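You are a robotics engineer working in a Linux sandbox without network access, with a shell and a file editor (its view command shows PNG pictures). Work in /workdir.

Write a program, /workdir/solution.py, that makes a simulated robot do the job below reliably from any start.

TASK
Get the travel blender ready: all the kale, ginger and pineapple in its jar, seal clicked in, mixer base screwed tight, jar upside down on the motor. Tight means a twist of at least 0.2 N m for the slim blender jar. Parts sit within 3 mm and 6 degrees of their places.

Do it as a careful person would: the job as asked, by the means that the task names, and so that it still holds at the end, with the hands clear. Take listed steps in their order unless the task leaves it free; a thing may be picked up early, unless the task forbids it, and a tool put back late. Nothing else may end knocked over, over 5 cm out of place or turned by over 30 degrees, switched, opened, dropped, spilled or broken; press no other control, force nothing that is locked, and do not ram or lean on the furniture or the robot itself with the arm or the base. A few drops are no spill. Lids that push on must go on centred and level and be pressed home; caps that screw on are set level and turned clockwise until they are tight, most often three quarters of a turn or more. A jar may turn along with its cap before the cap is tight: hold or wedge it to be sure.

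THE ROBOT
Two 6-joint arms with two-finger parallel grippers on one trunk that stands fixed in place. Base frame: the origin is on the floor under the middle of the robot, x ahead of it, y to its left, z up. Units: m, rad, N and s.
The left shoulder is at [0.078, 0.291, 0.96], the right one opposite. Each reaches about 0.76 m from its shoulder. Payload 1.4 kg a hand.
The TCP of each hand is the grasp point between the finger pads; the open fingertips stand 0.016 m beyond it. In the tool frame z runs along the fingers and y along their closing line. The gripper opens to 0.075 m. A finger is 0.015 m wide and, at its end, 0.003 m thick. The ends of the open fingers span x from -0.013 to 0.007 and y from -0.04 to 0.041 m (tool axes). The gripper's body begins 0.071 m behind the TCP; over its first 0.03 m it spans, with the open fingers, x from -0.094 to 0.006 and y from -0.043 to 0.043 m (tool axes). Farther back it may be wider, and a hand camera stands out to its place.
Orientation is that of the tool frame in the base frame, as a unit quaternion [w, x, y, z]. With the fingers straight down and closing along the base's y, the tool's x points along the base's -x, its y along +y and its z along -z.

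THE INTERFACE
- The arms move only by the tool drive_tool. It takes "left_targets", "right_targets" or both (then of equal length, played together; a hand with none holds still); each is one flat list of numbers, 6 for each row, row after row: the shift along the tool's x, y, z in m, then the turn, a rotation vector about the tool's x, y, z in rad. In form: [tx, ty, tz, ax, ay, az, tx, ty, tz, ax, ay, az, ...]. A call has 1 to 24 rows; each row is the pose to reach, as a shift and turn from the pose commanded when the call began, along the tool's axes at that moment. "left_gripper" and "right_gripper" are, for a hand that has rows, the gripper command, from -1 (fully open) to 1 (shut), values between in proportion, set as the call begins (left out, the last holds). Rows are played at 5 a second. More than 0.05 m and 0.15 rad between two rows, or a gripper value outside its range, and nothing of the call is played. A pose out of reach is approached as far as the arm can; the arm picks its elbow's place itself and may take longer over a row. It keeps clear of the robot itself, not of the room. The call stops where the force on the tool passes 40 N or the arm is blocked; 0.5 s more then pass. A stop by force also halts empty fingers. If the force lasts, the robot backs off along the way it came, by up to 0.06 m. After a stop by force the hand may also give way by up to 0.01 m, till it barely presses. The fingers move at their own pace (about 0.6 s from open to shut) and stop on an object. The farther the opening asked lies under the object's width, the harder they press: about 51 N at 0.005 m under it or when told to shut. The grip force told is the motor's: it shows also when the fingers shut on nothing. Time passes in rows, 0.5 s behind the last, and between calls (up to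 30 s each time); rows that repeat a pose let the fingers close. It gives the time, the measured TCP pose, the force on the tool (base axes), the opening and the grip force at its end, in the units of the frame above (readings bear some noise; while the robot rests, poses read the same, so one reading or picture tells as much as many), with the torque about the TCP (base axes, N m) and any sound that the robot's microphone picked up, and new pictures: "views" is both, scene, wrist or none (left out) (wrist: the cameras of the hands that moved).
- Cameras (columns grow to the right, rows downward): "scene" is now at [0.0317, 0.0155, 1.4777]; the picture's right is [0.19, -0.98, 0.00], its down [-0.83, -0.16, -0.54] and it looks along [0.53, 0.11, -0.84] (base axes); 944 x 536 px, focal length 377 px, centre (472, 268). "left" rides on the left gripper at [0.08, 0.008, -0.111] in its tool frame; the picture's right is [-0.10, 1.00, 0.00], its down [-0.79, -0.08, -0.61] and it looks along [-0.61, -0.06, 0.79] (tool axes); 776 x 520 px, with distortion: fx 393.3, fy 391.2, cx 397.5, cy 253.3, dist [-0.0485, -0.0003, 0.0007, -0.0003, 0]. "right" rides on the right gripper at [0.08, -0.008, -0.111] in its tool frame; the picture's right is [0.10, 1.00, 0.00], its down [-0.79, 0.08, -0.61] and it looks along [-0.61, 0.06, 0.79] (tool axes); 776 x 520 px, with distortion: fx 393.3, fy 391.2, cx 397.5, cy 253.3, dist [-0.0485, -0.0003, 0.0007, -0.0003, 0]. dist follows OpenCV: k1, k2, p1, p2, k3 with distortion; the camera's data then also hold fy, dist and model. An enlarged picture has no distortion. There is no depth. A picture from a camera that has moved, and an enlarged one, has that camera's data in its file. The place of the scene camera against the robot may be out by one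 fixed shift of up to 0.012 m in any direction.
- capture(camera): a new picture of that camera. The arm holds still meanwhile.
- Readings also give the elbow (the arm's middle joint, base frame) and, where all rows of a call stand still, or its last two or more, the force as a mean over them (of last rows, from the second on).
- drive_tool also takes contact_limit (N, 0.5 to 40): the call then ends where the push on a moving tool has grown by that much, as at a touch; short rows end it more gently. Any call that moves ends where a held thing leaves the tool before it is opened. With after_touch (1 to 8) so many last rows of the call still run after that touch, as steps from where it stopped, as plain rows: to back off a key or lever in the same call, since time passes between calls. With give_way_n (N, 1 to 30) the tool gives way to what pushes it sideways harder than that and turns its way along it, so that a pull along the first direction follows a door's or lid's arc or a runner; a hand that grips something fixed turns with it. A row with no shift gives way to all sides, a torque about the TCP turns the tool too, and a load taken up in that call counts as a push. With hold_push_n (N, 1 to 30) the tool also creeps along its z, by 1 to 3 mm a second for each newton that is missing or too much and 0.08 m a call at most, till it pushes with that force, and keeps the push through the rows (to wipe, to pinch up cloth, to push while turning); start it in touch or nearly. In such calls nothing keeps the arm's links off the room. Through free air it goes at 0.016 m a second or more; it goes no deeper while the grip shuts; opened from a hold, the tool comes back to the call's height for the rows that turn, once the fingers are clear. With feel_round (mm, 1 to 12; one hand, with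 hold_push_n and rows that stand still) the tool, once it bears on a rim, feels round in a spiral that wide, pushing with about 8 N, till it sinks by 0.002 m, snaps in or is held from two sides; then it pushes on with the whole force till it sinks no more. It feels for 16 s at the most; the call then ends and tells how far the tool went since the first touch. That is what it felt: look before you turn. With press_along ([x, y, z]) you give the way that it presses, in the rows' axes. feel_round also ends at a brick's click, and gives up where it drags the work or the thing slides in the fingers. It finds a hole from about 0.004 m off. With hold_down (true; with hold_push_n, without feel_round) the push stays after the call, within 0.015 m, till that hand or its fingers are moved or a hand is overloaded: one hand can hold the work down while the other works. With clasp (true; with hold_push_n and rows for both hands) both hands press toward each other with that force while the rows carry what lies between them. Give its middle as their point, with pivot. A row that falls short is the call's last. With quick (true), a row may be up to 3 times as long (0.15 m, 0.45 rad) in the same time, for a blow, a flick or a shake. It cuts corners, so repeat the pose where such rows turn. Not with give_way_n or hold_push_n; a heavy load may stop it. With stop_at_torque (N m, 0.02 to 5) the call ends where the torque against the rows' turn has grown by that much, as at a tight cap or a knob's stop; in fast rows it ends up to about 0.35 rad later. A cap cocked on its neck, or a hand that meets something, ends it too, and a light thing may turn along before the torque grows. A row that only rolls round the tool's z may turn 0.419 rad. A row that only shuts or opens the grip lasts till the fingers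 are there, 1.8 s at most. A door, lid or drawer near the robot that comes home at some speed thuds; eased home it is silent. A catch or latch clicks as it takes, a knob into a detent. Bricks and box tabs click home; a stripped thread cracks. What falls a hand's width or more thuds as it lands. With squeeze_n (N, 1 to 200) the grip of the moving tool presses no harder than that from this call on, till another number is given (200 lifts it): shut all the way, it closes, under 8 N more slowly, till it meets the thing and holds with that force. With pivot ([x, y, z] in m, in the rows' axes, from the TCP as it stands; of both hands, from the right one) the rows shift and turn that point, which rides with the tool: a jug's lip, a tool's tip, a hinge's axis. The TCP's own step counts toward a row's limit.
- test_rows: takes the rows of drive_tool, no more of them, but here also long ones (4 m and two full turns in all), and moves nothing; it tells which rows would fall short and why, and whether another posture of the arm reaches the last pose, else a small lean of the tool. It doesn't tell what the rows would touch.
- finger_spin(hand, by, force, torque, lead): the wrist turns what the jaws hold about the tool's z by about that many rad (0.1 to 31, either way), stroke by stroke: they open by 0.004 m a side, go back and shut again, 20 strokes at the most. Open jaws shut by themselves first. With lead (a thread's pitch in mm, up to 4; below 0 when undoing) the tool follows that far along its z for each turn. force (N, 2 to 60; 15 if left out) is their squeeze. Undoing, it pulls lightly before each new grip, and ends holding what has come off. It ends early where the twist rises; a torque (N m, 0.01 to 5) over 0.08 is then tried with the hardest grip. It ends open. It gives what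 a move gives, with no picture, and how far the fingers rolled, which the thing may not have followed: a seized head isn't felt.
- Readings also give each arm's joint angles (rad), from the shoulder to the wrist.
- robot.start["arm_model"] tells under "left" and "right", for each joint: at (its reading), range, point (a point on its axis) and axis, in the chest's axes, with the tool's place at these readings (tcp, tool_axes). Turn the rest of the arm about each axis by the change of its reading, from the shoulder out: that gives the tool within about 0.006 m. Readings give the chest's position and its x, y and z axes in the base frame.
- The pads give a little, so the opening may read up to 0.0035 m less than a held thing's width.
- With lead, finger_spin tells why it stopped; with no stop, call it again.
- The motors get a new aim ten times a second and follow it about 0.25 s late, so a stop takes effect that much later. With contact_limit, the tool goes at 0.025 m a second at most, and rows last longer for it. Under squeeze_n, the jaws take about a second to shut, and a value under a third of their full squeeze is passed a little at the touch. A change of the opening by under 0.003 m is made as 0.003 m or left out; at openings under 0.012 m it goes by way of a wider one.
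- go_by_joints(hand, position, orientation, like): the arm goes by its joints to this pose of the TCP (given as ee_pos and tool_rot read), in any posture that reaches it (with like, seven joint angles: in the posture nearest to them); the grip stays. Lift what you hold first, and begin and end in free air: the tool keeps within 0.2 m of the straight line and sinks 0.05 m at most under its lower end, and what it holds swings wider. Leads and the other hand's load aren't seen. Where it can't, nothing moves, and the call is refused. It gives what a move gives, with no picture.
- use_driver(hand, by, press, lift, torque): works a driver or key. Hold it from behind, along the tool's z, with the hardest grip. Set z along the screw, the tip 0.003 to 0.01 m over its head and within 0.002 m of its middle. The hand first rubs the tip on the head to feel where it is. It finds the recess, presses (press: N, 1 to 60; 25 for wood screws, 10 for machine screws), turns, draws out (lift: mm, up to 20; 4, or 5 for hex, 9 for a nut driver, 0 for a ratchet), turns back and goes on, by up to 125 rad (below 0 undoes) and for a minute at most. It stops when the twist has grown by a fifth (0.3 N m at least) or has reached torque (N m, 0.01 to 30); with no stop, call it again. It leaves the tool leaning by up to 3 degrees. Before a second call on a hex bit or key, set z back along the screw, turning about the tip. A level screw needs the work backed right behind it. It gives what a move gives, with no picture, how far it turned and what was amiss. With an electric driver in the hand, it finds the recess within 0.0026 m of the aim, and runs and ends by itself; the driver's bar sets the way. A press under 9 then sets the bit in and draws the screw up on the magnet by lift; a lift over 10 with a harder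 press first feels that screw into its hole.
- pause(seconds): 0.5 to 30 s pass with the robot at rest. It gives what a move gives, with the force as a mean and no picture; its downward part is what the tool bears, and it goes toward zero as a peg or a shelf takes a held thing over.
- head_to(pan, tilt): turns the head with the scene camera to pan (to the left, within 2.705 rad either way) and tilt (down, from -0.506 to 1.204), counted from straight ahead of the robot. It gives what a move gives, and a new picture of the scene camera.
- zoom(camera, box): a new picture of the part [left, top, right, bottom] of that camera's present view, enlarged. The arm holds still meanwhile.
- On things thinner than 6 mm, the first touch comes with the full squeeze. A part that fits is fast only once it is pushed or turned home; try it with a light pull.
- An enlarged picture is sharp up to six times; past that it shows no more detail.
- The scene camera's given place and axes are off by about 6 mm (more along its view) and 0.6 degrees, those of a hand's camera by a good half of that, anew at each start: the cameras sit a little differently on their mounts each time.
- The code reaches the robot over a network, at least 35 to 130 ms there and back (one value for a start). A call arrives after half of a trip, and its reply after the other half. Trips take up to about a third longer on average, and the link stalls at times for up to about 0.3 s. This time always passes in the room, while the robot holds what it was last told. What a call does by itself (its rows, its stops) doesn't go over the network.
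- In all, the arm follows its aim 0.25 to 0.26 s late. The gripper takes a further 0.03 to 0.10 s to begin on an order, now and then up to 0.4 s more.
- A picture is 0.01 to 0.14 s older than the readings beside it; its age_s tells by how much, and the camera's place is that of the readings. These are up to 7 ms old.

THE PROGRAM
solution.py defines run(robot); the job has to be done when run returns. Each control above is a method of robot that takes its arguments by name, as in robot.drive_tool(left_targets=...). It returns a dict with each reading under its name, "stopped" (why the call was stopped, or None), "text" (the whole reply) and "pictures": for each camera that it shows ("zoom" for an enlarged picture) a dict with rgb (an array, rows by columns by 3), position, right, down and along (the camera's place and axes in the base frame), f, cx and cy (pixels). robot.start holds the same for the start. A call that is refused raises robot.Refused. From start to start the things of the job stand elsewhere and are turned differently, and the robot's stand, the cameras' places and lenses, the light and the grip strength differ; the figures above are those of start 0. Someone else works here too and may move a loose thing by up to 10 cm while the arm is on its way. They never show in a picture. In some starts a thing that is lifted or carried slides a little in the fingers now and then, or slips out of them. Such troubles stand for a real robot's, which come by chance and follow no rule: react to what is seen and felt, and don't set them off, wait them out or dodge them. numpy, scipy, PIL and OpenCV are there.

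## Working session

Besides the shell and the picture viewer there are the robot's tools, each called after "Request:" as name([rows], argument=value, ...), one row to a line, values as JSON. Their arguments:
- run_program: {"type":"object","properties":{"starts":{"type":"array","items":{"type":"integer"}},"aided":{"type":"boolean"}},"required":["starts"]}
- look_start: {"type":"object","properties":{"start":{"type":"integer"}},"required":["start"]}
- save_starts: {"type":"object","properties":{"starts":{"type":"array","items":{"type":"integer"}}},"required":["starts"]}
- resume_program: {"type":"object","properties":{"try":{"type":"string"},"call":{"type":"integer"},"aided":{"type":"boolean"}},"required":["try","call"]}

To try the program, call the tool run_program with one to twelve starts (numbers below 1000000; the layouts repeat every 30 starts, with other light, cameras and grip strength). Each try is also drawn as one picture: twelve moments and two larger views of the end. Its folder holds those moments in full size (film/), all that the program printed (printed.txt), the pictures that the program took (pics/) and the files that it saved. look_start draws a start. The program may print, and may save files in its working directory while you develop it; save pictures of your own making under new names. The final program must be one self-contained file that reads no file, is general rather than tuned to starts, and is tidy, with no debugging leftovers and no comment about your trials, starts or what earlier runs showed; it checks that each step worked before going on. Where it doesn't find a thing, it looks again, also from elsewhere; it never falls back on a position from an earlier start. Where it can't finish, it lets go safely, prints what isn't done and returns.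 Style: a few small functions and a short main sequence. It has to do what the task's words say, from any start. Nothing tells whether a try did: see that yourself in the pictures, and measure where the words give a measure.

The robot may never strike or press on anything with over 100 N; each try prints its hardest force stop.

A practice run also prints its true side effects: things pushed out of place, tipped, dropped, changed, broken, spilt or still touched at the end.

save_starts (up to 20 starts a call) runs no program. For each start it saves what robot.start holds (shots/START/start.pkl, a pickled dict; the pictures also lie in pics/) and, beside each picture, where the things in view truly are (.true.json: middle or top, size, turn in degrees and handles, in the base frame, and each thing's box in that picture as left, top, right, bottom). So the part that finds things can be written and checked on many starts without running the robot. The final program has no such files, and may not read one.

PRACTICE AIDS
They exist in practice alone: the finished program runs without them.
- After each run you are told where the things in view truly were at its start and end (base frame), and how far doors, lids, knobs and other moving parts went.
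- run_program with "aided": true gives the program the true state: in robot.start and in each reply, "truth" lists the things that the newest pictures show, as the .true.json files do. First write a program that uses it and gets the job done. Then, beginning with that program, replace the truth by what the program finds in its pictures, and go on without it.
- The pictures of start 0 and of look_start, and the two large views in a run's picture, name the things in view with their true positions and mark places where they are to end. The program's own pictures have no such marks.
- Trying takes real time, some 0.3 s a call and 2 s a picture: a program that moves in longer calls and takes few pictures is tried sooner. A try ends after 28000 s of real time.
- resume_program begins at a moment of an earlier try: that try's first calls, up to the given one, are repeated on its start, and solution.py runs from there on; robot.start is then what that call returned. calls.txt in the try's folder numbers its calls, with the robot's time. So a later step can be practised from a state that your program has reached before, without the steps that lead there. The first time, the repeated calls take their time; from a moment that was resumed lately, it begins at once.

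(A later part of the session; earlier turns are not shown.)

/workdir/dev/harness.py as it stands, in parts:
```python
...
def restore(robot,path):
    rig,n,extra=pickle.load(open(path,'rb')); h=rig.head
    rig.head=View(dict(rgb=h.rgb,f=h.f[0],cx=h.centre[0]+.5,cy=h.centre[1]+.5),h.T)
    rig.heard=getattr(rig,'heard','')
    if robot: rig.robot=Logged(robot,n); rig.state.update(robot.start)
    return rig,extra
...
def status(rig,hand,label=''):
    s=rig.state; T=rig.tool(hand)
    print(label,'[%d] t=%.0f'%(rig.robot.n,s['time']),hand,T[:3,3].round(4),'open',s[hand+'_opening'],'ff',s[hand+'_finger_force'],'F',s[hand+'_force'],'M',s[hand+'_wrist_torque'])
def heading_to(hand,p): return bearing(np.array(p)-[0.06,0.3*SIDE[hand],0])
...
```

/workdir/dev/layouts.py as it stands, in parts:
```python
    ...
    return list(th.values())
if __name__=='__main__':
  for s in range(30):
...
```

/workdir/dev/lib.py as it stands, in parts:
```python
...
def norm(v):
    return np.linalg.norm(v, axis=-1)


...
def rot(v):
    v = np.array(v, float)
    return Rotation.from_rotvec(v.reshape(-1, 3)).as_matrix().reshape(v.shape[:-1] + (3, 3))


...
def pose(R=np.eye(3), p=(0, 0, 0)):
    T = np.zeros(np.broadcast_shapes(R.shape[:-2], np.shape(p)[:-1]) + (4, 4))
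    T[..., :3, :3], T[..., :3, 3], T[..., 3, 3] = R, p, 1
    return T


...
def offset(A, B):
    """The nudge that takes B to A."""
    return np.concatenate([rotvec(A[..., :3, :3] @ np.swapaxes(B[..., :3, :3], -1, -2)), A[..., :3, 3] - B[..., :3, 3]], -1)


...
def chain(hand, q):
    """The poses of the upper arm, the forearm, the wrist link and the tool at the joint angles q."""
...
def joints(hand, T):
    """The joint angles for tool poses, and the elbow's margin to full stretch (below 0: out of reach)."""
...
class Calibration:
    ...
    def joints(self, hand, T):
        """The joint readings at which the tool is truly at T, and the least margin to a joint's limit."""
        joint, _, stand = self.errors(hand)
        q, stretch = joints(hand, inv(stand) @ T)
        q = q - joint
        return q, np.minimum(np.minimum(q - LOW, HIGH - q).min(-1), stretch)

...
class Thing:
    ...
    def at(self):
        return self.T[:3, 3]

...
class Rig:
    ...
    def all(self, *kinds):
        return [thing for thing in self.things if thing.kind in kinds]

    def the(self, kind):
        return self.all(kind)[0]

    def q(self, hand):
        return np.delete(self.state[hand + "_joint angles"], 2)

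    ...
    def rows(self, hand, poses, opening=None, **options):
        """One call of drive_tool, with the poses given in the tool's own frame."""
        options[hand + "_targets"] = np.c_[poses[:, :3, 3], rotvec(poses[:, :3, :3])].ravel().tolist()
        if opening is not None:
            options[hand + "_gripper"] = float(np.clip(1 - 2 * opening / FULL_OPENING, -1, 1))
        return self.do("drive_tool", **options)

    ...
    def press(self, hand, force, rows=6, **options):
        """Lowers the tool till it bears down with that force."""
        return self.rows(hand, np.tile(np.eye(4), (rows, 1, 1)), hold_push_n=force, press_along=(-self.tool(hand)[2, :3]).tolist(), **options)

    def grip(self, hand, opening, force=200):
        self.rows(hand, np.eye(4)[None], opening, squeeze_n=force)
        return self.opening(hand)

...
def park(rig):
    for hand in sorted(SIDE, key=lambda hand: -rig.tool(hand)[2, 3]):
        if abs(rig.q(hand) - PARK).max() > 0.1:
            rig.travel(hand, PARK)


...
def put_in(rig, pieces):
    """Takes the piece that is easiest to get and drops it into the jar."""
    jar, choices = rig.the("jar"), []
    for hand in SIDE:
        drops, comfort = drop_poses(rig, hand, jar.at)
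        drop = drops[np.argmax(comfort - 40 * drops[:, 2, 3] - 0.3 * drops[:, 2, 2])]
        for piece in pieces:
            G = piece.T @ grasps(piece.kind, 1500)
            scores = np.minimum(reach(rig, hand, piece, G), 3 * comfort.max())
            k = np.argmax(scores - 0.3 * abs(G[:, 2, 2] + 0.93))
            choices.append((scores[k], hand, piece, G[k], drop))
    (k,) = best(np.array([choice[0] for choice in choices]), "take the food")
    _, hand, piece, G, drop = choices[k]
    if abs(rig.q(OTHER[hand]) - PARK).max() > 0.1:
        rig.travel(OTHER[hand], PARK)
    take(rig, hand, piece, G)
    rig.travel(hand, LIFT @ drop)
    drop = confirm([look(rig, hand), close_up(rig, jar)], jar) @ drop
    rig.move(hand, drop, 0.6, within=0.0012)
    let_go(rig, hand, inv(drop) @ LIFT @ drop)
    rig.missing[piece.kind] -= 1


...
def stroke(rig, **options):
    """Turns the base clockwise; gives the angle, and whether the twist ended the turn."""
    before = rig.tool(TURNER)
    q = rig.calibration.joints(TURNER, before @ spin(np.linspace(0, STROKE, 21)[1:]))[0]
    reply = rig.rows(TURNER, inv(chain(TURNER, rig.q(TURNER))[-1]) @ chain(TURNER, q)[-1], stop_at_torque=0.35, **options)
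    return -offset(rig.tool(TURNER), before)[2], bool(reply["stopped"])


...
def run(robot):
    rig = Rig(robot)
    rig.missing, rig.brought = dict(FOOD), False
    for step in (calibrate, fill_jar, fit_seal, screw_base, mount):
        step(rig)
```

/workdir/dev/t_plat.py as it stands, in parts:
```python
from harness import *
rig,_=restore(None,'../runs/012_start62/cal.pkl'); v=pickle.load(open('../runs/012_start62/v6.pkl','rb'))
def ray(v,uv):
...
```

Request:
run_program(starts=[90,91,92,93,94,95,96,97,98,99], aided=true)

```text
start 90: the program ran to its end; ended at 87 s after 49 calls; force stops 0; side effects: none; picture: runs/032_start90/film.png
truly, at the start (base frame, m): small mixer base middle [0.503, -0.086, 0.758], turned 124.0 degrees; pineapple cube middle [0.374, 0.366, 0.752], turned 120.0 degrees; pineapple cube middle [0.477, 0.26, 0.752], turned 31.0 degrees; pineapple cube middle [0.412, -0.046, 0.752], turned 93.0 degrees; ginger nub middle [0.382, 0.032, 0.751], turned -90.0 degrees; kale wad middle [0.469, 0.066, 0.752], turned 38.0 degrees; kale wad middle [0.346, -0.004, 0.752], turned 98.0 degrees; kale wad middle [0.294, 0.064, 0.752], turned 127.0 degrees; seal ring middle [0.714, -0.105, 0.757], turned -28.0 degrees; slim blender jar middle [0.678, 0.04, 0.817], turned 115.0 degrees; small chopping board middle [0.339, 0.219, 0.746], turned -45.0 degrees; travel blender motor middle [0.548, 0.138, 0.791], turned -45.0 degrees; ginger shot pack middle [0.244, 0.477, 0.758], turned 43.0 degrees
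truly, at the end (base frame, m): small mixer base middle [0.503, -0.086, 0.758], turned 124.0 degrees; pineapple cube middle [0.374, 0.366, 0.752], turned 120.0 degrees; pineapple cube middle [0.477, 0.26, 0.752], turned 31.0 degrees; pineapple cube middle [0.412, -0.046, 0.752], turned 93.0 degrees; ginger nub middle [0.382, 0.032, 0.751], turned -90.0 degrees; kale wad middle [0.469, 0.066, 0.752], turned 38.0 degrees; kale wad middle [0.346, -0.004, 0.752], turned 98.0 degrees; kale wad middle [0.294, 0.064, 0.752], turned 127.0 degrees; seal ring middle [0.714, -0.105, 0.757], turned -28.0 degrees; slim blender jar middle [0.678, 0.04, 0.817], turned 115.0 degrees
truly, parts that move: green mailer right lid wing turns from 90 (shut) to 0 (open) degrees: 0 at the start, 0 to 0 on the way, 0 at the end
calls 44 49 cpu 22.463742279 2.9079526469999983
offset [ 3.3  2.9 -0.5] mot(0,1) jar(-3,0) bas(1,1) rin(-2,3) kal(0,-0) kal(1,-0) kal(1,0) gin(-2,-2) pin(-2,-1) pin(-2,-1) pin(1,1)
CHECKPOINT cal call 49

start 91: the program ran to its end; ended at 86 s after 49 calls; force stops 0; side effects: none; picture: runs/032_start91/film.png
truly, at the start (base frame, m): small mixer base middle [0.476, -0.107, 0.758], turned -106.0 degrees; pineapple cube middle [0.281, 0.048, 0.752], turned -73.0 degrees; pineapple cube middle [0.462, 0.0, 0.752], turned -144.0 degrees; pineapple cube middle [0.535, 0.245, 0.752], turned 115.0 degrees; ginger nub middle [0.464, 0.261, 0.751], turned -83.0 degrees; kale wad middle [0.422, 0.088, 0.752], turned 57.0 degrees; kale wad middle [0.357, 0.022, 0.752], turned 75.0 degrees; kale wad middle [0.441, 0.314, 0.752], turned 129.0 degrees; seal ring middle [0.735, -0.055, 0.757], turned -45.0 degrees; slim blender jar middle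 [0.609, 0.024, 0.817], turned 110.0 degrees; ginger shot pack middle [0.244, 0.477, 0.758], turned 43.0 degrees; green mailer right lid wing middle [0.151, 0.541, 0.741], turned to 0.0 degrees (shut 90.0, open 0.0); green mailer lid middle [0.083, 0.606, 0.741], turned to -0.0 degrees (shut 90.0, open 0.0); green mailer tuck flap middle [0.134, 0.657, 0.741], turned to 0.0 degrees (shut 90.0, open 0.0); green mailer back wall middle [0.03, 0.553, 0.741], turned to -0.0 degrees (shut 90.0, open 0.0); leaflet middle [0.257, 0.78, 0.873], turned -45.0 degrees
truly, at the end (base frame, m): small mixer base middle [0.476, -0.107, 0.758], turned -106.0 degrees; pineapple cube middle [0.281, 0.048, 0.752], turned -73.0 degrees; pineapple cube middle [0.462, 0.0, 0.752], turned -144.0 degrees; pineapple cube middle [0.535, 0.245, 0.752], turned 115.0 degrees; ginger nub middle [0.464, 0.261, 0.751], turned -83.0 degrees; kale wad middle [0.422, 0.088, 0.752], turned 57.0 degrees; kale wad middle [0.357, 0.022, 0.752], turned 75.0 degrees; kale wad middle [0.441, 0.314, 0.752], turned 129.0 degrees; seal ring middle [0.735, -0.055, 0.757], turned -45.0 degrees; slim blender jar middle [0.609, 0.024, 0.817], turned 110.0 degrees
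truly, parts that move: green mailer right lid wing turns from 90 (shut) to 0 (open) degrees: 0 at the start, 0 to 0 on the way, 0 at the end; green mailer lid turns from 90 (shut) to 0 (open) degrees: -0 at the start, -0 to -0 on the way, -0 at the end; green mailer tuck flap turns from 90 (shut) to 0 (open) degrees: 0 at the start, 0 to 0 on the way, 0 at the end; green mailer back wall turns from 90 (shut) to 0 (open) degrees: -0 at the start, -0 to -0 on the way, -0 at the end
calls 44 49 cpu 21.209305997 3.205594972
offset [ 7.4 -1.5 -0.5] mot(0,0) jar(-2,-1) bas(-0,1) rin(-2,0) kal(1,-1) kal(1,0) kal(0,-0) gin(-3,-3) pin(1,1) pin(0,0) pin(-1,-0)
CHECKPOINT cal call 49

start 92: the program ran to its end; ended at 85 s after 49 calls; force stops 0; side effects: none; picture: runs/032_start92/film.png
truly, at the start (base frame, m): small mixer base middle [0.399, 0.115, 0.758], turned 58.0 degrees; pineapple cube middle [0.462, 0.303, 0.752], turned -144.0 degrees; pineapple cube middle [0.395, -0.006, 0.752], turned 71.0 degrees; pineapple cube middle [0.634, 0.114, 0.752], turned 177.0 degrees; ginger nub middle [0.555, -0.002, 0.751], turned 91.0 degrees; kale wad middle [0.264, 0.431, 0.752], turned -174.0 degrees; kale wad middle [0.272, 0.086, 0.752], turned 51.0 degrees; kale wad middle [0.376, 0.338, 0.752], turned -30.0 degrees; seal ring middle [0.532, -0.086, 0.757], turned -38.0 degrees; slim blender jar middle [0.597, 0.055, 0.817], turned 122.0 degrees; small chopping board middle [0.304, 0.255, 0.746], turned -45.0 degrees; drying rest middle [0.532, -0.086, 0.747], turned -38.0 degrees; travel blender motor middle [0.513, 0.173, 0.791], turned -45.0 degrees; ginger shot pack middle [0.209, 0.513, 0.758], turned 43.0 degrees
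truly, at the end (base frame, m): small mixer base middle [0.399, 0.115, 0.758], turned 58.0 degrees; pineapple cube middle [0.462, 0.303, 0.752], turned -144.0 degrees; pineapple cube middle [0.395, -0.006, 0.752], turned 71.0 degrees; pineapple cube middle [0.634, 0.114, 0.752], turned 177.0 degrees; ginger nub middle [0.555, -0.002, 0.751], turned 91.0 degrees; kale wad middle [0.264, 0.431, 0.752], turned -174.0 degrees; kale wad middle [0.272, 0.086, 0.752], turned 51.0 degrees; kale wad middle [0.376, 0.338, 0.752], turned -30.0 degrees; seal ring middle [0.532, -0.086, 0.757], turned -38.0 degrees; slim blender jar middle [0.597, 0.055, 0.817], turned 122.0 degrees
truly, parts that move: green mailer right back ear turns from 90 (shut) to 0 (open) degrees: 0 at the start, 0 to 0 on the way, 0 at the end
calls 44 49 cpu 21.488122766 4.177674832000001
offset [-7.7  1.2 -0.5] mot(0,1) jar(-3,-1) bas(1,-0) rin(-1,2) kal(0,0) kal(1,-0) kal(1,-1) gin(-2,2) pin(-0,2) pin(0,-1) pin(-1,1)
CHECKPOINT cal call 49

start 93: the program ran to its end; ended at 85 s after 49 calls; force stops 0; side effects: none; picture: runs/032_start93/film.png
truly, at the start (base frame, m): small mixer base middle [0.49, 0.01, 0.758], turned 35.0 degrees; pineapple cube middle [0.274, 0.294, 0.764], turned -68.0 degrees; pineapple cube middle [0.424, 0.384, 0.752], turned 151.0 degrees; pineapple cube middle [0.427, 0.054, 0.752], turned 9.0 degrees; ginger nub middle [0.488, 0.359, 0.751], turned 168.0 degrees; kale wad middle [0.311, 0.144, 0.752], turned 3.0 degrees; kale wad middle [0.281, 0.443, 0.752], turned 167.0 degrees; kale wad middle [0.383, 0.103, 0.752], turned -86.0 degrees; seal ring middle [0.679, -0.023, 0.757], turned -45.0 degrees; slim blender jar middle [0.577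, 0.061, 0.817], turned 148.0 degrees; small chopping board middle [0.341, 0.274, 0.746], turned -47.0 degrees; travel blender motor middle [0.548, 0.209, 0.791], turned -45.0 degrees; ginger shot pack middle [0.244, 0.548, 0.758], turned 43.0 degrees; green mailer right outer wall middle [0.056, 0.49, 0.741], turned to 0.0 degrees (shut 90.0, open 0.0)
truly, at the end (base frame, m): small mixer base middle [0.49, 0.01, 0.758], turned 35.0 degrees; pineapple cube middle [0.274, 0.294, 0.764], turned -68.0 degrees; pineapple cube middle [0.424, 0.384, 0.752], turned 151.0 degrees; pineapple cube middle [0.427, 0.054, 0.752], turned 9.0 degrees; ginger nub middle [0.488, 0.359, 0.751], turned 168.0 degrees; kale wad middle [0.311, 0.144, 0.752], turned 3.0 degrees; kale wad middle [0.281, 0.443, 0.752], turned 167.0 degrees; kale wad middle [0.383, 0.103, 0.752], turned -86.0 degrees; seal ring middle [0.679, -0.023, 0.757], turned -45.0 degrees; slim blender jar middle [0.577, 0.061, 0.817], turned 148.0 degrees
truly, parts that move: green mailer right outer wall turns from 90 (shut) to 0 (open) degrees: 0 at the start, 0 to 0 on the way, 0 at the end
calls 44 49 cpu 20.262710582 3.432193902999998
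offset [ 2.3  1.7 -0.5] mot(0,1) jar(-1,1) bas(1,1) rin(-0,2) kal(-1,-1) kal(0,0) kal(0,0) gin(-6,-1) pin(-2,-1) pin(0,-1) pin(0,-0)
CHECKPOINT cal call 49

start 94: the program ran to its end; ended at 85 s after 49 calls; force stops 0; side effects: none; picture: runs/032_start94/film.png
truly, at the start (base frame, m): small mixer base middle [0.538, -0.158, 0.758], turned 85.0 degrees; pineapple cube middle [0.364, -0.053, 0.752], turned -117.0 degrees; pineapple cube middle [0.327, 0.325, 0.752], turned -35.0 degrees; pineapple cube middle [0.453, 0.228, 0.752], turned 82.0 degrees; ginger nub middle [0.691, -0.066, 0.751], turned 128.0 degrees; kale wad middle [0.474, -0.011, 0.752], turned -35.0 degrees; kale wad middle [0.378, 0.266, 0.752], turned -25.0 degrees; kale wad middle [0.287, 0.036, 0.752], turned -34.0 degrees; seal ring middle [0.728, -0.184, 0.757], turned -44.0 degrees; slim blender jar middle [0.637, -0.017, 0.817], turned 163.0 degrees; small chopping board middle [0.339, 0.148, 0.746], turned -45.0 degrees; ginger shot pack middle [0.244, 0.407, 0.758], turned 43.0 degrees; travel blender motor middle [0.548, 0.067, 0.791], turned -45.0 degrees
truly, at the end (base frame, m): small mixer base middle [0.538, -0.158, 0.758], turned 85.0 degrees; pineapple cube middle [0.364, -0.053, 0.752], turned -117.0 degrees; pineapple cube middle [0.327, 0.325, 0.752], turned -35.0 degrees; pineapple cube middle [0.453, 0.228, 0.752], turned 82.0 degrees; ginger nub middle [0.691, -0.066, 0.751], turned 128.0 degrees; kale wad middle [0.474, -0.011, 0.752], turned -35.0 degrees; kale wad middle [0.378, 0.266, 0.752], turned -25.0 degrees; kale wad middle [0.287, 0.036, 0.752], turned -34.0 degrees; seal ring middle [0.728, -0.184, 0.757], turned -44.0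 degrees; slim blender jar middle [0.637, -0.017, 0.817], turned 163.0 degrees
calls 44 49 cpu 22.141933201 3.4609556720000008
offset [10.6  0.7 -0.5] mot(1,1) jar(-1,0) bas(1,0) rin(1,0) kal(-1,-0) kal(0,-0) kal(0,-1) gin(-6,4) pin(-1,-1) pin(1,-0) pin(-1,0)
CHECKPOINT cal call 49

start 95: the program ran to its end; ended at 90 s after 49 calls; force stops 0; side effects: none; picture: runs/032_start95/film.png
truly, at the start (base frame, m): small mixer base middle [0.55, -0.031, 0.758], turned -137.0 degrees; pineapple cube middle [0.269, 0.375, 0.752], turned 65.0 degrees; pineapple cube middle [0.319, 0.184, 0.764], turned -54.0 degrees; pineapple cube middle [0.457, 0.048, 0.752], turned 149.0 degrees; ginger nub middle [0.472, -0.05, 0.751], turned -136.0 degrees; kale wad middle [0.482, 0.284, 0.752], turned -81.0 degrees; kale wad middle [0.438, 0.33, 0.752], turned 24.0 degrees; kale wad middle [0.291, 0.1, 0.752], turned -99.0 degrees; seal ring middle [0.569, -0.161, 0.757], turned -24.0 degrees; slim blender jar middle [0.65, -0.015, 0.817], turned 130.0 degrees; small chopping board middle [0.348, 0.212, 0.746], turned -47.0 degrees; travel blender motor middle [0.548, 0.138, 0.791], turned -45.0 degrees; ginger shot pack middle [0.244, 0.477, 0.758], turned 43.0 degrees
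truly, at the end (base frame, m): small mixer base middle [0.55, -0.031, 0.758], turned -137.0 degrees; pineapple cube middle [0.269, 0.375, 0.752], turned 65.0 degrees; pineapple cube middle [0.319, 0.184, 0.764], turned -54.0 degrees; pineapple cube middle [0.457, 0.048, 0.752], turned 149.0 degrees; ginger nub middle [0.472, -0.05, 0.751], turned -136.0 degrees; kale wad middle [0.482, 0.284, 0.752], turned -81.0 degrees; kale wad middle [0.438, 0.33, 0.752], turned 24.0 degrees; kale wad middle [0.291, 0.1, 0.752], turned -99.0 degrees; seal ring middle [0.569, -0.161, 0.757], turned -24.0 degrees; slim blender jar middle [0.65, -0.015, 0.817], turned 130.0 degrees
truly, parts that move: green mailer right lid wing turns from 90 (shut) to 0 (open) degrees: 0 at the start, 0 to 0 on the way, 0 at the end
calls 44 49 cpu 22.070328262 3.437659856
offset [-4.6  4.  -0.5] mot(1,0) jar(-1,1) bas(0,0) rin(0,1) kal(-2,0) kal(1,-0) kal(-1,-0) gin(-3,-0) pin(-1,-1) pin(0,-0) pin(0,1)
CHECKPOINT cal call 49

start 96: the program ran to its end; ended at 109 s after 55 calls; force stops 0; side effects: none; picture: runs/032_start96/film.png
truly, at the start (base frame, m): small mixer base middle [0.309, -0.044, 0.758], turned 104.0 degrees; pineapple cube middle [0.39, -0.021, 0.752], turned -119.0 degrees; pineapple cube middle [0.267, 0.024, 0.752], turned 68.0 degrees; pineapple cube middle [0.422, 0.052, 0.752], turned 159.0 degrees; ginger nub middle [0.509, -0.062, 0.751], turned 107.0 degrees; kale wad middle [0.386, 0.272, 0.752], turned -5.0 degrees; kale wad middle [0.473, -0.004, 0.752], turned 11.0 degrees; kale wad middle [0.581, 0.143, 0.752], turned -106.0 degrees; seal ring middle [0.58, -0.211, 0.757], turned -16.0 degrees; slim blender jar middle [0.588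, 0.008, 0.817], turned 141.0 degrees; small chopping board middle [0.304, 0.184, 0.746], turned -45.0 degrees; travel blender motor middle [0.513, 0.103, 0.791], turned -45.0 degrees; drying rest middle [0.58, -0.211, 0.747], turned -16.0 degrees; ginger shot pack middle [0.209, 0.442, 0.758], turned 43.0 degrees
truly, at the end (base frame, m): small mixer base middle [0.309, -0.044, 0.758], turned 104.0 degrees; pineapple cube middle [0.39, -0.021, 0.752], turned -119.0 degrees; pineapple cube middle [0.267, 0.024, 0.752], turned 68.0 degrees; pineapple cube middle [0.422, 0.052, 0.752], turned 159.0 degrees; ginger nub middle [0.509, -0.062, 0.751], turned 107.0 degrees; kale wad middle [0.386, 0.272, 0.752], turned -5.0 degrees; kale wad middle [0.473, -0.004, 0.752], turned 11.0 degrees; kale wad middle [0.581, 0.143, 0.752], turned -106.0 degrees; seal ring middle [0.58, -0.211, 0.757], turned -16.0 degrees; slim blender jar middle [0.588, 0.008, 0.817], turned 141.0 degrees
truly, parts that move: green mailer right lid wing turns from 90 (shut) to 0 (open) degrees: 0 at the start, 0 to 0 on the way, 0 at the end
calls 44 55 cpu 23.040488857 5.555205519000001
offset [-4.4  0.2 -0.5] mot(1,-0) jar(-2,-0) bas(2,-1) rin(-1,1) kal(-0,1) kal(-0,-1) gin(-1,2) pin(2,-0) pin(1,0) pin(1,0) kal(0,0)
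CHECKPOINT cal call 55

start 97: the program ran to its end; ended at 86 s after 49 calls; force stops 0; side effects: none; picture: runs/032_start97/film.png
truly, at the start (base frame, m): small mixer base middle [0.314, 0.059, 0.758], turned -159.0 degrees; pineapple cube middle [0.457, 0.296, 0.752], turned 44.0 degrees; pineapple cube middle [0.46, 0.021, 0.752], turned -172.0 degrees; pineapple cube middle [0.517, -0.046, 0.752], turned 23.0 degrees; ginger nub middle [0.28, 0.123, 0.751], turned 67.0 degrees; kale wad middle [0.368, 0.346, 0.752], turned -167.0 degrees; kale wad middle [0.493, 0.241, 0.752], turned 14.0 degrees; kale wad middle [0.321, 0.391, 0.752], turned 176.0 degrees; seal ring middle [0.72, -0.119, 0.757], turned -32.0 degrees; slim blender jar middle [0.637, 0.018, 0.817], turned 164.0 degrees; small chopping board middle [0.339, 0.219, 0.746], turned -45.0 degrees; travel blender motor middle [0.548, 0.138, 0.791], turned -45.0 degrees; ginger shot pack middle [0.244, 0.477, 0.758], turned 43.0 degrees; leaflet middle [0.658, 0.355, 0.873], turned -60.0 degrees
truly, at the end (base frame, m): small mixer base middle [0.314, 0.059, 0.758], turned -159.0 degrees; pineapple cube middle [0.457, 0.296, 0.752], turned 44.0 degrees; pineapple cube middle [0.46, 0.021, 0.752], turned -172.0 degrees; pineapple cube middle [0.517, -0.046, 0.752], turned 23.0 degrees; ginger nub middle [0.28, 0.123, 0.751], turned 67.0 degrees; kale wad middle [0.368, 0.346, 0.752], turned -167.0 degrees; kale wad middle [0.493, 0.241, 0.752], turned 14.0 degrees; kale wad middle [0.321, 0.391, 0.752], turned 176.0 degrees; seal ring middle [0.72, -0.119, 0.757], turned -32.0 degrees; slim blender jar middle [0.637, 0.018, 0.817], turned 164.0 degrees
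truly, parts that move: green mailer right lid wing turns from 90 (shut) to 0 (open) degrees: 0 at the start, 0 to 0 on the way, 0 at the end
calls 44 49 cpu 22.136414853 3.2385496779999983
offset [ 0.  -3.2 -0.5] mot(1,1) jar(-2,2) bas(2,-0) rin(-2,2) kal(0,-1) kal(-1,0) kal(0,-1) gin(-1,-3) pin(-1,-1) pin(0,0) pin(1,1)
CHECKPOINT cal call 49

start 98: the program ran to its end; ended at 107 s after 55 calls; force stops 0; side effects: none; picture: runs/032_start98/film.png
truly, at the start (base frame, m): small mixer base middle [0.496, 0.317, 0.758], turned 173.0 degrees; pineapple cube middle [0.247, 0.262, 0.764], turned -69.0 degrees; pineapple cube middle [0.291, 0.086, 0.752], turned 70.0 degrees; pineapple cube middle [0.392, -0.012, 0.752], turned -41.0 degrees; ginger nub middle [0.528, 0.015, 0.751], turned 43.0 degrees; kale wad middle [0.245, 0.426, 0.752], turned 100.0 degrees; kale wad middle [0.394, 0.326, 0.752], turned -92.0 degrees; kale wad middle [0.363, 0.245, 0.764], turned -68.0 degrees; seal ring middle [0.689, -0.046, 0.757], turned -12.0 degrees; slim blender jar middle [0.614, 0.207, 0.817], turned 135.0 degrees; small chopping board middle [0.313, 0.241, 0.746], turned -48.0 degrees; travel blender motor middle [0.513, 0.173, 0.791], turned -45.0 degrees; ginger shot pack middle [0.209, 0.513, 0.758], turned 43.0 degrees; leaflet middle [0.684, 0.361, 0.873], turned -44.0 degrees; green mailer right back ear middle [0.07, 0.512, 0.741], turned to 0.0 degrees (shut 90.0, open 0.0)
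truly, at the end (base frame, m): small mixer base middle [0.496, 0.317, 0.758], turned 173.0 degrees; pineapple cube middle [0.247, 0.262, 0.764], turned -69.0 degrees; pineapple cube middle [0.291, 0.086, 0.752], turned 70.0 degrees; pineapple cube middle [0.392, -0.012, 0.752], turned -41.0 degrees; ginger nub middle [0.528, 0.015, 0.751], turned 43.0 degrees; kale wad middle [0.245, 0.426, 0.752], turned 100.0 degrees; kale wad middle [0.394, 0.326, 0.752], turned -92.0 degrees; kale wad middle [0.363, 0.245, 0.764], turned -68.0 degrees; seal ring middle [0.689, -0.046, 0.757], turned -12.0 degrees; slim blender jar middle [0.614, 0.207, 0.817], turned 135.0 degrees
truly, parts that move: green mailer right back ear turns from 90 (shut) to 0 (open) degrees: 0 at the start, 0 to 0 on the way, 0 at the end
calls 44 55 cpu 22.447247385 5.808987704
offset [ 0.9 -1.5 -0.5] mot(0,0) bas(0,-1) rin(-4,-1) kal(0,-0) kal(0,1) kal(2,-1) gin(-4,-0) pin(1,1) pin(-0,1) pin(-1,1) jar(-6,0)
CHECKPOINT cal call 55

start 99: the program ran to its end; ended at 86 s after 49 calls; force stops 0; side effects: none; picture: runs/032_start99/film.png
truly, at the start (base frame, m): small mixer base middle [0.513, 0.042, 0.758], turned -9.0 degrees; pineapple cube middle [0.268, 0.317, 0.764], turned -72.0 degrees; pineapple cube middle [0.448, 0.344, 0.752], turned -77.0 degrees; pineapple cube middle [0.424, 0.414, 0.752], turned -69.0 degrees; ginger nub middle [0.293, 0.152, 0.751], turned -91.0 degrees; kale wad middle [0.306, 0.382, 0.764], turned -45.0 degrees; kale wad middle [0.489, 0.316, 0.752], turned 174.0 degrees; kale wad middle [0.389, 0.091, 0.752], turned -107.0 degrees; seal ring middle [0.649, -0.08, 0.757], turned -76.0 degrees; slim blender jar middle [0.649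, 0.138, 0.817], turned 153.0 degrees; small chopping board middle [0.333, 0.293, 0.746], turned -50.0 degrees; travel blender motor middle [0.548, 0.209, 0.791], turned -45.0 degrees; ginger shot pack middle [0.244, 0.548, 0.758], turned 43.0 degrees; leaflet middle [0.692, 0.335, 0.873], turned -43.0 degrees; green mailer right outer wall middle [0.056, 0.49, 0.741], turned to 0.0 degrees (shut 90.0, open 0.0); green mailer right back ear middle [0.105, 0.547, 0.741], turned to 0.0 degrees (shut 90.0, open 0.0)
truly, at the end (base frame, m): small mixer base middle [0.513, 0.042, 0.758], turned -9.0 degrees; pineapple cube middle [0.268, 0.317, 0.764], turned -72.0 degrees; pineapple cube middle [0.448, 0.344, 0.752], turned -77.0 degrees; pineapple cube middle [0.424, 0.414, 0.752], turned -69.0 degrees; ginger nub middle [0.293, 0.152, 0.751], turned -91.0 degrees; kale wad middle [0.306, 0.382, 0.764], turned -45.0 degrees; kale wad middle [0.489, 0.316, 0.752], turned 174.0 degrees; kale wad middle [0.389, 0.091, 0.752], turned -107.0 degrees; seal ring middle [0.649, -0.08, 0.757], turned -76.0 degrees; slim blender jar middle [0.649, 0.138, 0.817], turned 153.0 degrees
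truly, parts that move: green mailer right outer wall turns from 90 (shut) to 0 (open) degrees: 0 at the start, 0 to 0 on the way, 0 at the end; green mailer right back ear turns from 90 (shut) to 0 (open) degrees: 0 at the start, 0 to 0 on the way, 0 at the end
calls 44 49 cpu 21.715422306 2.6306846519999993
offset [-1.3  0.6 -0.5] mot(2,0) jar(-2,-1) bas(1,0) rin(-0,0) kal(0,-0) kal(0,-0) kal(1,0) gin(-2,-1) pin(-0,0) pin(1,0) pin(-0,-0)
CHECKPOINT cal call 49
```

```bash
cd /workdir/dev; cat > fake.py <<'E'
"""kinematic dry run of the planning"""
from harness import *
import glob,traceback
class Fake:
    def __init__(s,rig): s.rig=rig; s.n=0; s.t=0; s.start={}; s.low=[]
    def drive_tool(s,**k):
        rig=s.rig; h='left' if 'left_targets' in k else 'right'; r=np.reshape(k[h+'_targets'],(-1,6)); s.n+=1; s.t+=0.2*len(r)+0.65
        assert len(r)<=24
        P=pose(rot(r[:,3:]),r[:,:3]); d=norm(offset(P,np.r_[np.eye(4)[None],P[:-1]]).reshape(-1,2,3)); assert (d<[0.15,0.05]).all(),d
        q,m=joints(h,chain(h,rig.q(h))[-1]@P[-1]); out={h+'_joint angles':np.insert(q,2,0),'stopped':None}
        if h+'_gripper' in k:
            o=(1-k[h+'_gripper'])/2*0.075; out[h+'_opening']=o if o>0 else {4.5:0.022,12:0.005}.get(k.get('squeeze_n'),0.059)
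        if 'hold_push_n' in k: out['heard']='snap'
        if 'stop_at_torque' in k:
            s.strokes=getattr(s,'strokes',0)+1
            if s.strokes>4: out.update({'stopped':'torque',h+'_joint angles':rig.state[h+'_joint angles']})
        return out
def dry(run,steps=None,verbose=False):
    rig,e=restore(None,run+'/cal.pkl'); rig.robot=Fake(rig); log=[]
    lib.look=lib.close_up=lambda *a:None
    lib.confirm=lambda v,t:np.eye(4)
    def viewpoints(rig): park(rig); return []
    lib.viewpoints=viewpoints
    def survey(rig,**w): park(rig)
    lib.survey=survey
    b=BEST
    def best(scores,what,liking=0.0):
        try: k=b(scores,what,liking)
        except Failed: log.append('%s %.2f!!'%(what,scores.max())); raise
        log.append('%s %.2f'%(what,scores[k])); return k
    lib.best=best
    t=time.process_time()
    for step in steps or (fill_jar,fit_seal,screw_base,mount):
        try: step(rig)
        except Failed as e: log.append('FAILED %s: %s'%(step.__name__,e)); log.append(str([f.name for f in traceback.extract_tb(e.__traceback__)][1:])); break
        if step is fill_jar: log.append('jar at %s'%rig.the('jar').at.round(2))
        if step is fit_seal: log.append('base at %s'%rig.the('base').at.round(2))
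    food=[float(l.split()[-1].strip('!')) for l in log if l.startswith('take the food')]
    print(int(run.split('start')[1])%30,'cpu %.0f t %.0f'%(time.process_time()-t,rig.robot.t),'food %.2f |'%min(food+[9]),' | '.join(l.replace('the ','') for l in log if not l.startswith('take the food')),flush=True)
    return rig
BEST=lib.best
CALS={int(r.split('start')[1].split('/')[0])%30:r[:-8] for r in sorted(glob.glob('/workdir/runs/*/cal.pkl')) if int(r.split('/')[3][:3])>=32}
if __name__=='__main__':
    lib.print=lambda *a:None
    for k in [int(a) for a in sys.argv[1:]] or sorted(CALS): dry(CALS[k])
E
(python3 fake.py 0 1 2 3 4 > /tmp/a.txt 2>&1 & python3 fake.py 5 6 7 8 9 > /tmp/b.txt 2>&1; wait); cat /tmp/a.txt /tmp/b.txt
```

```text
0 cpu 14 t 217 food 1.00 | screw base on 0.59 | move jar 1.00 | jar at [0.31 0.27 0.75] | press seal in 1.00 | move base 1.00 | move ring 0.93 | press seal in 1.00 | base at [0.34 0.04 0.74] | take base 1.00 | hand base over 1.00 | screw base on 0.88 | FAILED screw_base: there is no free way for right arm | ['screw_base', 'grasp', 'travel', 'route']
1 cpu 11 t 134 food 1.00 | screw base on 0.43 | move jar 1.00 | jar at [0.31 0.22 0.75] | press seal in 1.00 | move base 1.00 | move ring -0.58!! | FAILED fit_seal: there is no room to move ring | ['fit_seal', 'lay_seal', 'best', 'best']
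2 cpu 15 t 234 food 0.70 | screw base on 0.43 | move jar 1.00 | jar at [0.24 0.27 0.75] | press seal in 1.00 | move base 1.00 | move ring 1.00 | press seal in 1.00 | base at [0.3  0.08 0.74] | take base 1.00 | hand base over 1.00 | screw base on 0.51 | FAILED screw_base: there is no free way for right arm | ['screw_base', 'grasp', 'travel', 'route']
3 cpu 15 t 209 food 0.88 | screw base on 0.62 | move jar 1.00 | jar at [0.38 0.29 0.75] | press seal in 0.86 | move base 1.00 | move ring 1.00 | press seal in 0.85 | base at [0.43 0.   0.74] | take base 1.00 | hand base over 1.00 | screw base on 1.00 | FAILED screw_base: there is no free way for right arm | ['screw_base', 'grasp', 'travel', 'route']
4 cpu 10 t 106 food -1.88 | screw base on 0.46 | move jar 1.00 | FAILED fill_jar: there is no room to take food | ['fill_jar', 'put_in', 'best', 'best']
5 cpu 15 t 228 food 1.00 | screw base on 0.03 | move jar 1.00 | jar at [0.33 0.27 0.75] | press seal in 1.00 | move base 1.00 | move ring 1.00 | press seal in 1.00 | base at [0.32 0.06 0.74] | take base 1.00 | hand base over 1.00 | screw base on 0.53 | FAILED screw_base: there is no free way for right arm | ['screw_base', 'grasp', 'travel', 'route']
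6 cpu 10 t 103 food -1.48 | screw base on 0.46 | move jar 1.00 | FAILED fill_jar: there is no room to take food | ['fill_jar', 'put_in', 'best', 'best']
7 cpu 13 t 199 food 1.00 | screw base on 0.40 | move jar 1.00 | jar at [0.31 0.26 0.75] | press seal in 1.00 | move ring 1.00 | press seal in 1.00 | base at [0.32 0.06 0.74] | take base 1.00 | hand base over 1.00 | screw base on 0.64 | FAILED screw_base: there is no free way for right arm | ['screw_base', 'grasp', 'travel', 'route']
8 cpu 13 t 220 food 0.82 | screw base on 0.10 | move jar 1.00 | jar at [0.34 0.38 0.74] | press seal in 1.00 | move base 1.00 | move ring 1.00 | press seal in 1.00 | base at [0.4  0.02 0.74] | take base 1.00 | hand base over 0.97 | screw base on 0.53 | FAILED screw_base: there is no free way for right arm | ['screw_base', 'grasp', 'travel', 'route']
9 cpu 15 t 360 food 1.00 | screw base on 0.64 | move jar 1.00 | jar at [0.36 0.28 0.75] | press seal in 0.68 | move base 1.00 | move ring 1.00 | press seal in 0.67 | base at [0.36 0.06 0.74] | take base 1.00 | hand base over 1.00 | screw base on 0.96 | reach over motor 1.00 | take jar 1.00 | hand blender over 1.00
```

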